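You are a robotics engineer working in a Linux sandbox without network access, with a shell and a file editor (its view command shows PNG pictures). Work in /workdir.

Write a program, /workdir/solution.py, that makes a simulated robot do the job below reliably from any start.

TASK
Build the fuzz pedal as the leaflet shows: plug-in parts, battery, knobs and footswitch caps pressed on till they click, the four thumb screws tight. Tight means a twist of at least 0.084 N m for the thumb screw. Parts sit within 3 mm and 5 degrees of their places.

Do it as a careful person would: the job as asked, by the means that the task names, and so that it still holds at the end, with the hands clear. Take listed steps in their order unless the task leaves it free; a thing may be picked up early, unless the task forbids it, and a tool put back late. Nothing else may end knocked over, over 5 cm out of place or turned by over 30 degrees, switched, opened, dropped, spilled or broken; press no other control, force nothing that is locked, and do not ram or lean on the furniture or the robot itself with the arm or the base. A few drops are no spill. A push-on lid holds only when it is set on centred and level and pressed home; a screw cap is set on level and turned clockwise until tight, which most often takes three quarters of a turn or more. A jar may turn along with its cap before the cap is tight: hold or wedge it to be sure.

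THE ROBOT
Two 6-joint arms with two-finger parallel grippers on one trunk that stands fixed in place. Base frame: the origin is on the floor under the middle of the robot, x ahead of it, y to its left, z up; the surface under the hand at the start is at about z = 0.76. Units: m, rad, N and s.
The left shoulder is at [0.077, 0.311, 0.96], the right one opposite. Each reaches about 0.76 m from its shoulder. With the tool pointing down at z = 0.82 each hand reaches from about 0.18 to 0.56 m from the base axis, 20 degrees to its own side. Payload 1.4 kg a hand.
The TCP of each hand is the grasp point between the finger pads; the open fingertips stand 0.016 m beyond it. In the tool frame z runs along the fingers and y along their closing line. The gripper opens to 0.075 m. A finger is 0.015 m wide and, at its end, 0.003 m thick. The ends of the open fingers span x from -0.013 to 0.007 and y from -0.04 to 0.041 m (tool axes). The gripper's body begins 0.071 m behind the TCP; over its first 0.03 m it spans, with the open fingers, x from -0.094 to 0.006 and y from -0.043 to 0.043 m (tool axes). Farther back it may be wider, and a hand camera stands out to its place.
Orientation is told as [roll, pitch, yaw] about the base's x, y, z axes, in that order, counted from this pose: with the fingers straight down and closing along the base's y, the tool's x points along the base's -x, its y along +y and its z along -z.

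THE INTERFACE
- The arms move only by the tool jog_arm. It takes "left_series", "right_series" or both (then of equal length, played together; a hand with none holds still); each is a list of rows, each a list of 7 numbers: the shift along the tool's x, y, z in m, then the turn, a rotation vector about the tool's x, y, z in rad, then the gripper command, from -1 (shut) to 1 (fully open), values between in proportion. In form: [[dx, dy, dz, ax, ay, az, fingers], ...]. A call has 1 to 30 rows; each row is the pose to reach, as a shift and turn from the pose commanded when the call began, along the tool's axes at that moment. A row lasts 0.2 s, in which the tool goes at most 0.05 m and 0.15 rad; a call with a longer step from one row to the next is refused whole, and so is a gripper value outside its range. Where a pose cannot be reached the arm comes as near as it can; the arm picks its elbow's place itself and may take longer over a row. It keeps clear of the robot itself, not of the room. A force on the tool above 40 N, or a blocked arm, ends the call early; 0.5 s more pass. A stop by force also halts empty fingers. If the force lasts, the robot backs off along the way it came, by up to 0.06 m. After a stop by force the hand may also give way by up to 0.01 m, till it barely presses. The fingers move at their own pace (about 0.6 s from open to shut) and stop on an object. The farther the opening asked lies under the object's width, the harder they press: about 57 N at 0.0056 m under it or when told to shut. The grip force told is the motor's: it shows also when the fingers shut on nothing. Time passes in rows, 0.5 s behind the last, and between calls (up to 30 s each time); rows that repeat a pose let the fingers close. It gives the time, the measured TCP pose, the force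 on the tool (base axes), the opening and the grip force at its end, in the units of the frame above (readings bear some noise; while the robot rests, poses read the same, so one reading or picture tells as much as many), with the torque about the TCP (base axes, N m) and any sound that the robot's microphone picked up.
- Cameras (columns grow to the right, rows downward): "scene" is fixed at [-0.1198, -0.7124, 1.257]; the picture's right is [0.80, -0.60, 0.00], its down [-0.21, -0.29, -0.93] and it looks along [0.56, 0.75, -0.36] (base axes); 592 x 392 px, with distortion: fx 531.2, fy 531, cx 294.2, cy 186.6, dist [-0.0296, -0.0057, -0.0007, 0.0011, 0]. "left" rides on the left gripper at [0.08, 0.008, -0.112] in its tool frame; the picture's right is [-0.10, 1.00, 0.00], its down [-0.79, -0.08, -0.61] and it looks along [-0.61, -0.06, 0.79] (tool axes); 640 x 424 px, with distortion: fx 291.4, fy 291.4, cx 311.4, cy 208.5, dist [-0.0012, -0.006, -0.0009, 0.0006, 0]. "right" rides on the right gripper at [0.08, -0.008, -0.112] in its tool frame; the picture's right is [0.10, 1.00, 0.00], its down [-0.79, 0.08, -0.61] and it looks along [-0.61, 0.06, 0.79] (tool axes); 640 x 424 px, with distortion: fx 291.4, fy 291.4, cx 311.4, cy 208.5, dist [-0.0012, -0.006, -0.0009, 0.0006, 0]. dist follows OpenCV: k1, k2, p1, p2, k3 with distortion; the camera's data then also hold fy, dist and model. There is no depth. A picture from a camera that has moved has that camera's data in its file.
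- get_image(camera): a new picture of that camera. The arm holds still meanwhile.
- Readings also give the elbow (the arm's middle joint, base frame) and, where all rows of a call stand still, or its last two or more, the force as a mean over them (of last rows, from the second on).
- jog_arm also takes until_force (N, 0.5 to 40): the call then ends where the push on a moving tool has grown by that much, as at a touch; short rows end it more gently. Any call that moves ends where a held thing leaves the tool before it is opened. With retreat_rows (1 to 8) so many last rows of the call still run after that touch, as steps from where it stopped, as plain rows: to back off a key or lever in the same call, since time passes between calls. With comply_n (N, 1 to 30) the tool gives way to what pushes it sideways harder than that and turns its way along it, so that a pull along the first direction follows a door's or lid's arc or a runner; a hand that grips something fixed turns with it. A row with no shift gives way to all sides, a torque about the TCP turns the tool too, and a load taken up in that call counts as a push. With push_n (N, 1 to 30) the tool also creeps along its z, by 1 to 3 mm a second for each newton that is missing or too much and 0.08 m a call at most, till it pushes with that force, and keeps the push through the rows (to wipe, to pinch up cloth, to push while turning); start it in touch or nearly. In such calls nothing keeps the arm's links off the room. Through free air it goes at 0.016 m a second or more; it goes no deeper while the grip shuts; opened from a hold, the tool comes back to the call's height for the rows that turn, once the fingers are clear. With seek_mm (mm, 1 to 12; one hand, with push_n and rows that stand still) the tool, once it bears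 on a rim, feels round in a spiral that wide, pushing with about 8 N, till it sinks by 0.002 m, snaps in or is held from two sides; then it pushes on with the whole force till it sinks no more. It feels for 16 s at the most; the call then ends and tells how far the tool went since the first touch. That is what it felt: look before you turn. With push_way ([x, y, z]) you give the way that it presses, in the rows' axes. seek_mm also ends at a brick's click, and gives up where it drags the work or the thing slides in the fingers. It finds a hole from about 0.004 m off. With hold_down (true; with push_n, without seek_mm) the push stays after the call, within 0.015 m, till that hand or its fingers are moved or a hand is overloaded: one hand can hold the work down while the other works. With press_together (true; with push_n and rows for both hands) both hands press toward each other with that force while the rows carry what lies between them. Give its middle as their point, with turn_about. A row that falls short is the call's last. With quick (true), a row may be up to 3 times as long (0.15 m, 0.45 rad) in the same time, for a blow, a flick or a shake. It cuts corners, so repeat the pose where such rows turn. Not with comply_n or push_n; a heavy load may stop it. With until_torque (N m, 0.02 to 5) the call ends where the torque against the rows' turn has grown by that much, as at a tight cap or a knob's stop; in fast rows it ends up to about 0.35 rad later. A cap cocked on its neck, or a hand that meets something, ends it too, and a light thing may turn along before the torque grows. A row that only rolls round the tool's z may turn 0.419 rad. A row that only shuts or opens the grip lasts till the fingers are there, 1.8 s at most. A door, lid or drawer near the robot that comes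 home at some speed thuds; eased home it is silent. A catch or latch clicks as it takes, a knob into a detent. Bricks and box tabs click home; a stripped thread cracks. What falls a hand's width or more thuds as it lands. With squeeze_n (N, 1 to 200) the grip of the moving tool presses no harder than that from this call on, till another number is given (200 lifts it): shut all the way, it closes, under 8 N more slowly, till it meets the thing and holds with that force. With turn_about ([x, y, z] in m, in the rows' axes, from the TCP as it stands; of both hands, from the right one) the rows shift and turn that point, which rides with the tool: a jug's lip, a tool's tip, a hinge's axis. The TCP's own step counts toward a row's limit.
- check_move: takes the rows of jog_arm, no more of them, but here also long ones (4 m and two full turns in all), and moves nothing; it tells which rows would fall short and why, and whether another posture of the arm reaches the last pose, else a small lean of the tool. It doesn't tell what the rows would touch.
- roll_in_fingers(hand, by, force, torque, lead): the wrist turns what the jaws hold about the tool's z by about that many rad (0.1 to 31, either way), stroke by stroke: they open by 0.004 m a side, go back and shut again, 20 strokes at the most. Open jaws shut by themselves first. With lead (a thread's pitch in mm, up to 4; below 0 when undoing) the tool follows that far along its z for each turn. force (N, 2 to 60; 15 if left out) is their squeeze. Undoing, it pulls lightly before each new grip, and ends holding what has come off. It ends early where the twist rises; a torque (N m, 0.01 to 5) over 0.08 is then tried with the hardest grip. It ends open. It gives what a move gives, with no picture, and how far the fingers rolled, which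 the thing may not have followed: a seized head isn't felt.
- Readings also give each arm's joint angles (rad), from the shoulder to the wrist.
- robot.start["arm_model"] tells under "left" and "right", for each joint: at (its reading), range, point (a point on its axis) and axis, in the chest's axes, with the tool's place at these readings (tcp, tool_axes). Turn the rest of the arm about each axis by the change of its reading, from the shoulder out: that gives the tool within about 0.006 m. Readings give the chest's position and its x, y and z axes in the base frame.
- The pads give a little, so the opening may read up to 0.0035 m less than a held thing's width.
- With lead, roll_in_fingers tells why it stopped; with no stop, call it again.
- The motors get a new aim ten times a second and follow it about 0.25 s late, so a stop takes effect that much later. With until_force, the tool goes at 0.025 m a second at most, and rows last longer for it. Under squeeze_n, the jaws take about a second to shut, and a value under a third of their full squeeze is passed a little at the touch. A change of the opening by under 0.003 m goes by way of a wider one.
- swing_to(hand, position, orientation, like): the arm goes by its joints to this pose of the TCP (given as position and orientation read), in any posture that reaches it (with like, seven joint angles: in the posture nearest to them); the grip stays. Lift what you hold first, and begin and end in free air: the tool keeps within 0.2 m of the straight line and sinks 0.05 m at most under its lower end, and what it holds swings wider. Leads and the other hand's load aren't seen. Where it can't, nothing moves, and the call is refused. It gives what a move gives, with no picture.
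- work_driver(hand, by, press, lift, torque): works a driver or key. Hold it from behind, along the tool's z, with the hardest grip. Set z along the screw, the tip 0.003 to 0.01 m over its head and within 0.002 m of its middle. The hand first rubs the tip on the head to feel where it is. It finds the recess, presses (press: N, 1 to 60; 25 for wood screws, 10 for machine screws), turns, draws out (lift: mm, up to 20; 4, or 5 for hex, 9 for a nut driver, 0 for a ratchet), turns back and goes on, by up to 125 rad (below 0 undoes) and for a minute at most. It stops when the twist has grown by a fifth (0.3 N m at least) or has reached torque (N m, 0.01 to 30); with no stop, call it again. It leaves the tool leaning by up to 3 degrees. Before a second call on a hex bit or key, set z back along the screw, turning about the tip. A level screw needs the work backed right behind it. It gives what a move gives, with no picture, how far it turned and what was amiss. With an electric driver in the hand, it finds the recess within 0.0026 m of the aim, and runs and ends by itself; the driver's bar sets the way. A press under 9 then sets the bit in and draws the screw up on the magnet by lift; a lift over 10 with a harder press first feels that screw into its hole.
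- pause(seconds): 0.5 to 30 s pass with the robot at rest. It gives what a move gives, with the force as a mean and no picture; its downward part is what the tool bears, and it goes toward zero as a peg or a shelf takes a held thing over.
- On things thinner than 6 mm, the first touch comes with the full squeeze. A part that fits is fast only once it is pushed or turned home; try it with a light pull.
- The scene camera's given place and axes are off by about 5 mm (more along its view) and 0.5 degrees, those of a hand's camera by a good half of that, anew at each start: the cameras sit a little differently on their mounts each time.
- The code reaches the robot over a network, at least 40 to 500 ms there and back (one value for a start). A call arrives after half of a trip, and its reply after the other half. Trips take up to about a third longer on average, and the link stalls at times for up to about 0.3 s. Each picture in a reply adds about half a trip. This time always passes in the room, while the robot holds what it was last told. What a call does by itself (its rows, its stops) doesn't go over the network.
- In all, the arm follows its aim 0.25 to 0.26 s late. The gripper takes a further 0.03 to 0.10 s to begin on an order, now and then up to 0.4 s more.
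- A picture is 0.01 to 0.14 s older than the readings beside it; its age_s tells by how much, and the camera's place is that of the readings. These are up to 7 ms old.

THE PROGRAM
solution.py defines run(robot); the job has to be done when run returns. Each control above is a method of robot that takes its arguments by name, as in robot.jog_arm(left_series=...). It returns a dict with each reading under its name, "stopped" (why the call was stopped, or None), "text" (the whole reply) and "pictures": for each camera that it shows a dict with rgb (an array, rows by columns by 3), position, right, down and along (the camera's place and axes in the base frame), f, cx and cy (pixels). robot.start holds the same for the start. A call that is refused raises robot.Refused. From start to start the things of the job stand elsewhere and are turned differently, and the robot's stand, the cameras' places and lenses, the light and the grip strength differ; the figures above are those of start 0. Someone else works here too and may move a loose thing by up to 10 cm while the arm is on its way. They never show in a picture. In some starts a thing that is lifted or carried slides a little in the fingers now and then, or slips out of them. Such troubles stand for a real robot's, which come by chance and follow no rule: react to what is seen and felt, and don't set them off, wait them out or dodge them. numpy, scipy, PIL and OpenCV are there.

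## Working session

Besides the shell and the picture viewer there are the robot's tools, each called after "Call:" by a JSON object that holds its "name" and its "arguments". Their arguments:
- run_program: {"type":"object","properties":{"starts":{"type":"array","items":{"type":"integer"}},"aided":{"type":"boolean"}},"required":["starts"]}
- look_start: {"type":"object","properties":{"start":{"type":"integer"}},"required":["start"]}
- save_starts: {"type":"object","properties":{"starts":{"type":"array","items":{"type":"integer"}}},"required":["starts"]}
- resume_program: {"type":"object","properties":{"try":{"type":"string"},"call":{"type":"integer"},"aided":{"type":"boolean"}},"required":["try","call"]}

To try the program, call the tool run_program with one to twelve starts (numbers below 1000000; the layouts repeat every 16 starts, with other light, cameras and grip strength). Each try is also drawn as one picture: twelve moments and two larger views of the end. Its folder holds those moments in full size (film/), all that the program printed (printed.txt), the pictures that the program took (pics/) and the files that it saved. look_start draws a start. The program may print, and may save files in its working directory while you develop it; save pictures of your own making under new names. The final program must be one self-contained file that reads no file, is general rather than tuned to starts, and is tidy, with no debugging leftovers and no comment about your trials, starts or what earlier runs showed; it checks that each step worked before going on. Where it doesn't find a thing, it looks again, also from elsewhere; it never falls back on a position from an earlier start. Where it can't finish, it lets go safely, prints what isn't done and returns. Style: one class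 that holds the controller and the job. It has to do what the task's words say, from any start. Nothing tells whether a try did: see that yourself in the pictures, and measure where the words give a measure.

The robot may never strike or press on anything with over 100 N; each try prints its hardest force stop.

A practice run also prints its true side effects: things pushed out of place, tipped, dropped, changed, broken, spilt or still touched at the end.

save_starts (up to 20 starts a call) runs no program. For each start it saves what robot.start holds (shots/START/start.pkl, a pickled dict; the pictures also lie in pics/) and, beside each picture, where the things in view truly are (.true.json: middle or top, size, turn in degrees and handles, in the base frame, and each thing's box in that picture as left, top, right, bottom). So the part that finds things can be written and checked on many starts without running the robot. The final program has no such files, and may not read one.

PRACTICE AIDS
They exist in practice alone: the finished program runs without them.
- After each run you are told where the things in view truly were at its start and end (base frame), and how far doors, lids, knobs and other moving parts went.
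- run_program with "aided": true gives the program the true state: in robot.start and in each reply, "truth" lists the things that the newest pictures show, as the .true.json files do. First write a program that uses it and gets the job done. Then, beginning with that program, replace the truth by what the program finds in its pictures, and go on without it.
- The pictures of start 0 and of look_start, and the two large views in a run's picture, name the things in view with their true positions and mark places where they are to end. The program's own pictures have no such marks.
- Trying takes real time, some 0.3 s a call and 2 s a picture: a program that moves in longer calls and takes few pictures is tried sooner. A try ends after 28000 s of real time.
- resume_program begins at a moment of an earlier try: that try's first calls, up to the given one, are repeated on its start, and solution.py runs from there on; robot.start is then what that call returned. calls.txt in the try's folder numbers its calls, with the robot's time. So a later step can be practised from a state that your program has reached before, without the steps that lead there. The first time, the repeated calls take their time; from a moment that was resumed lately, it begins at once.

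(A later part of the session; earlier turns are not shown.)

View /workdir/v/r11.png

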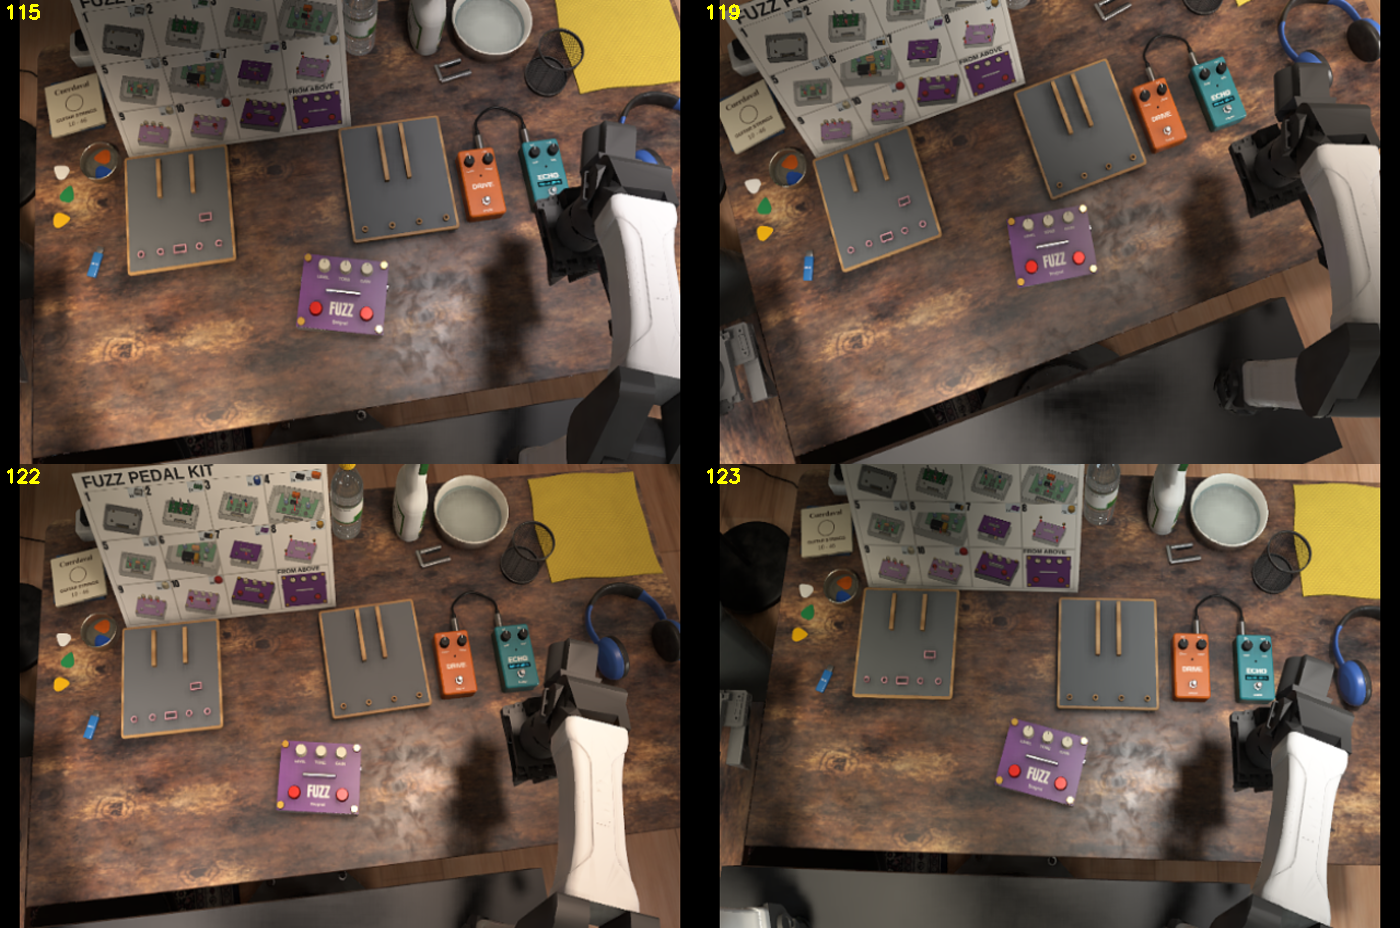

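View /workdir/runs/035_start114/film.png

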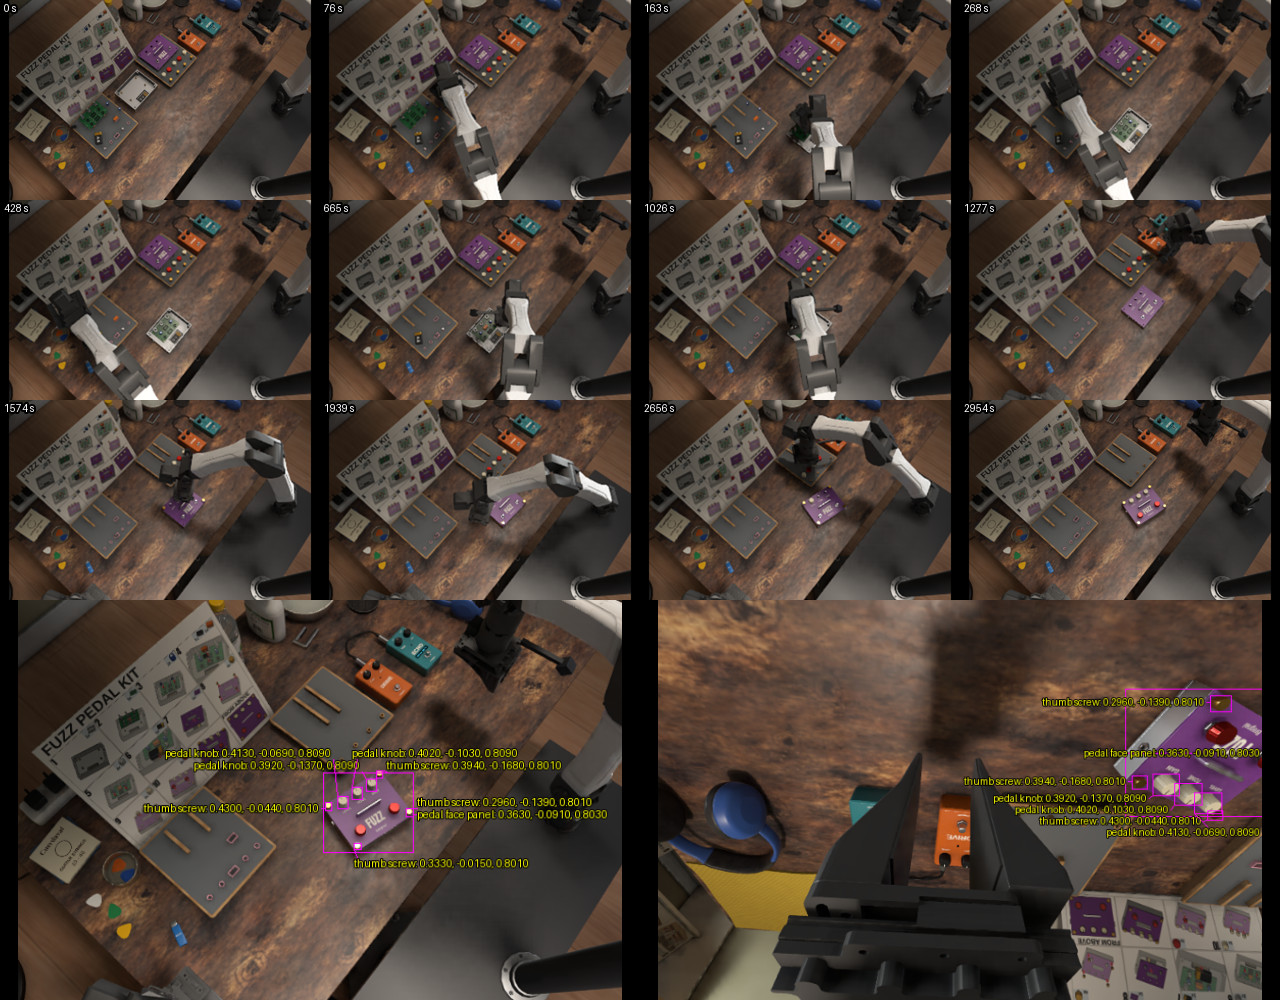

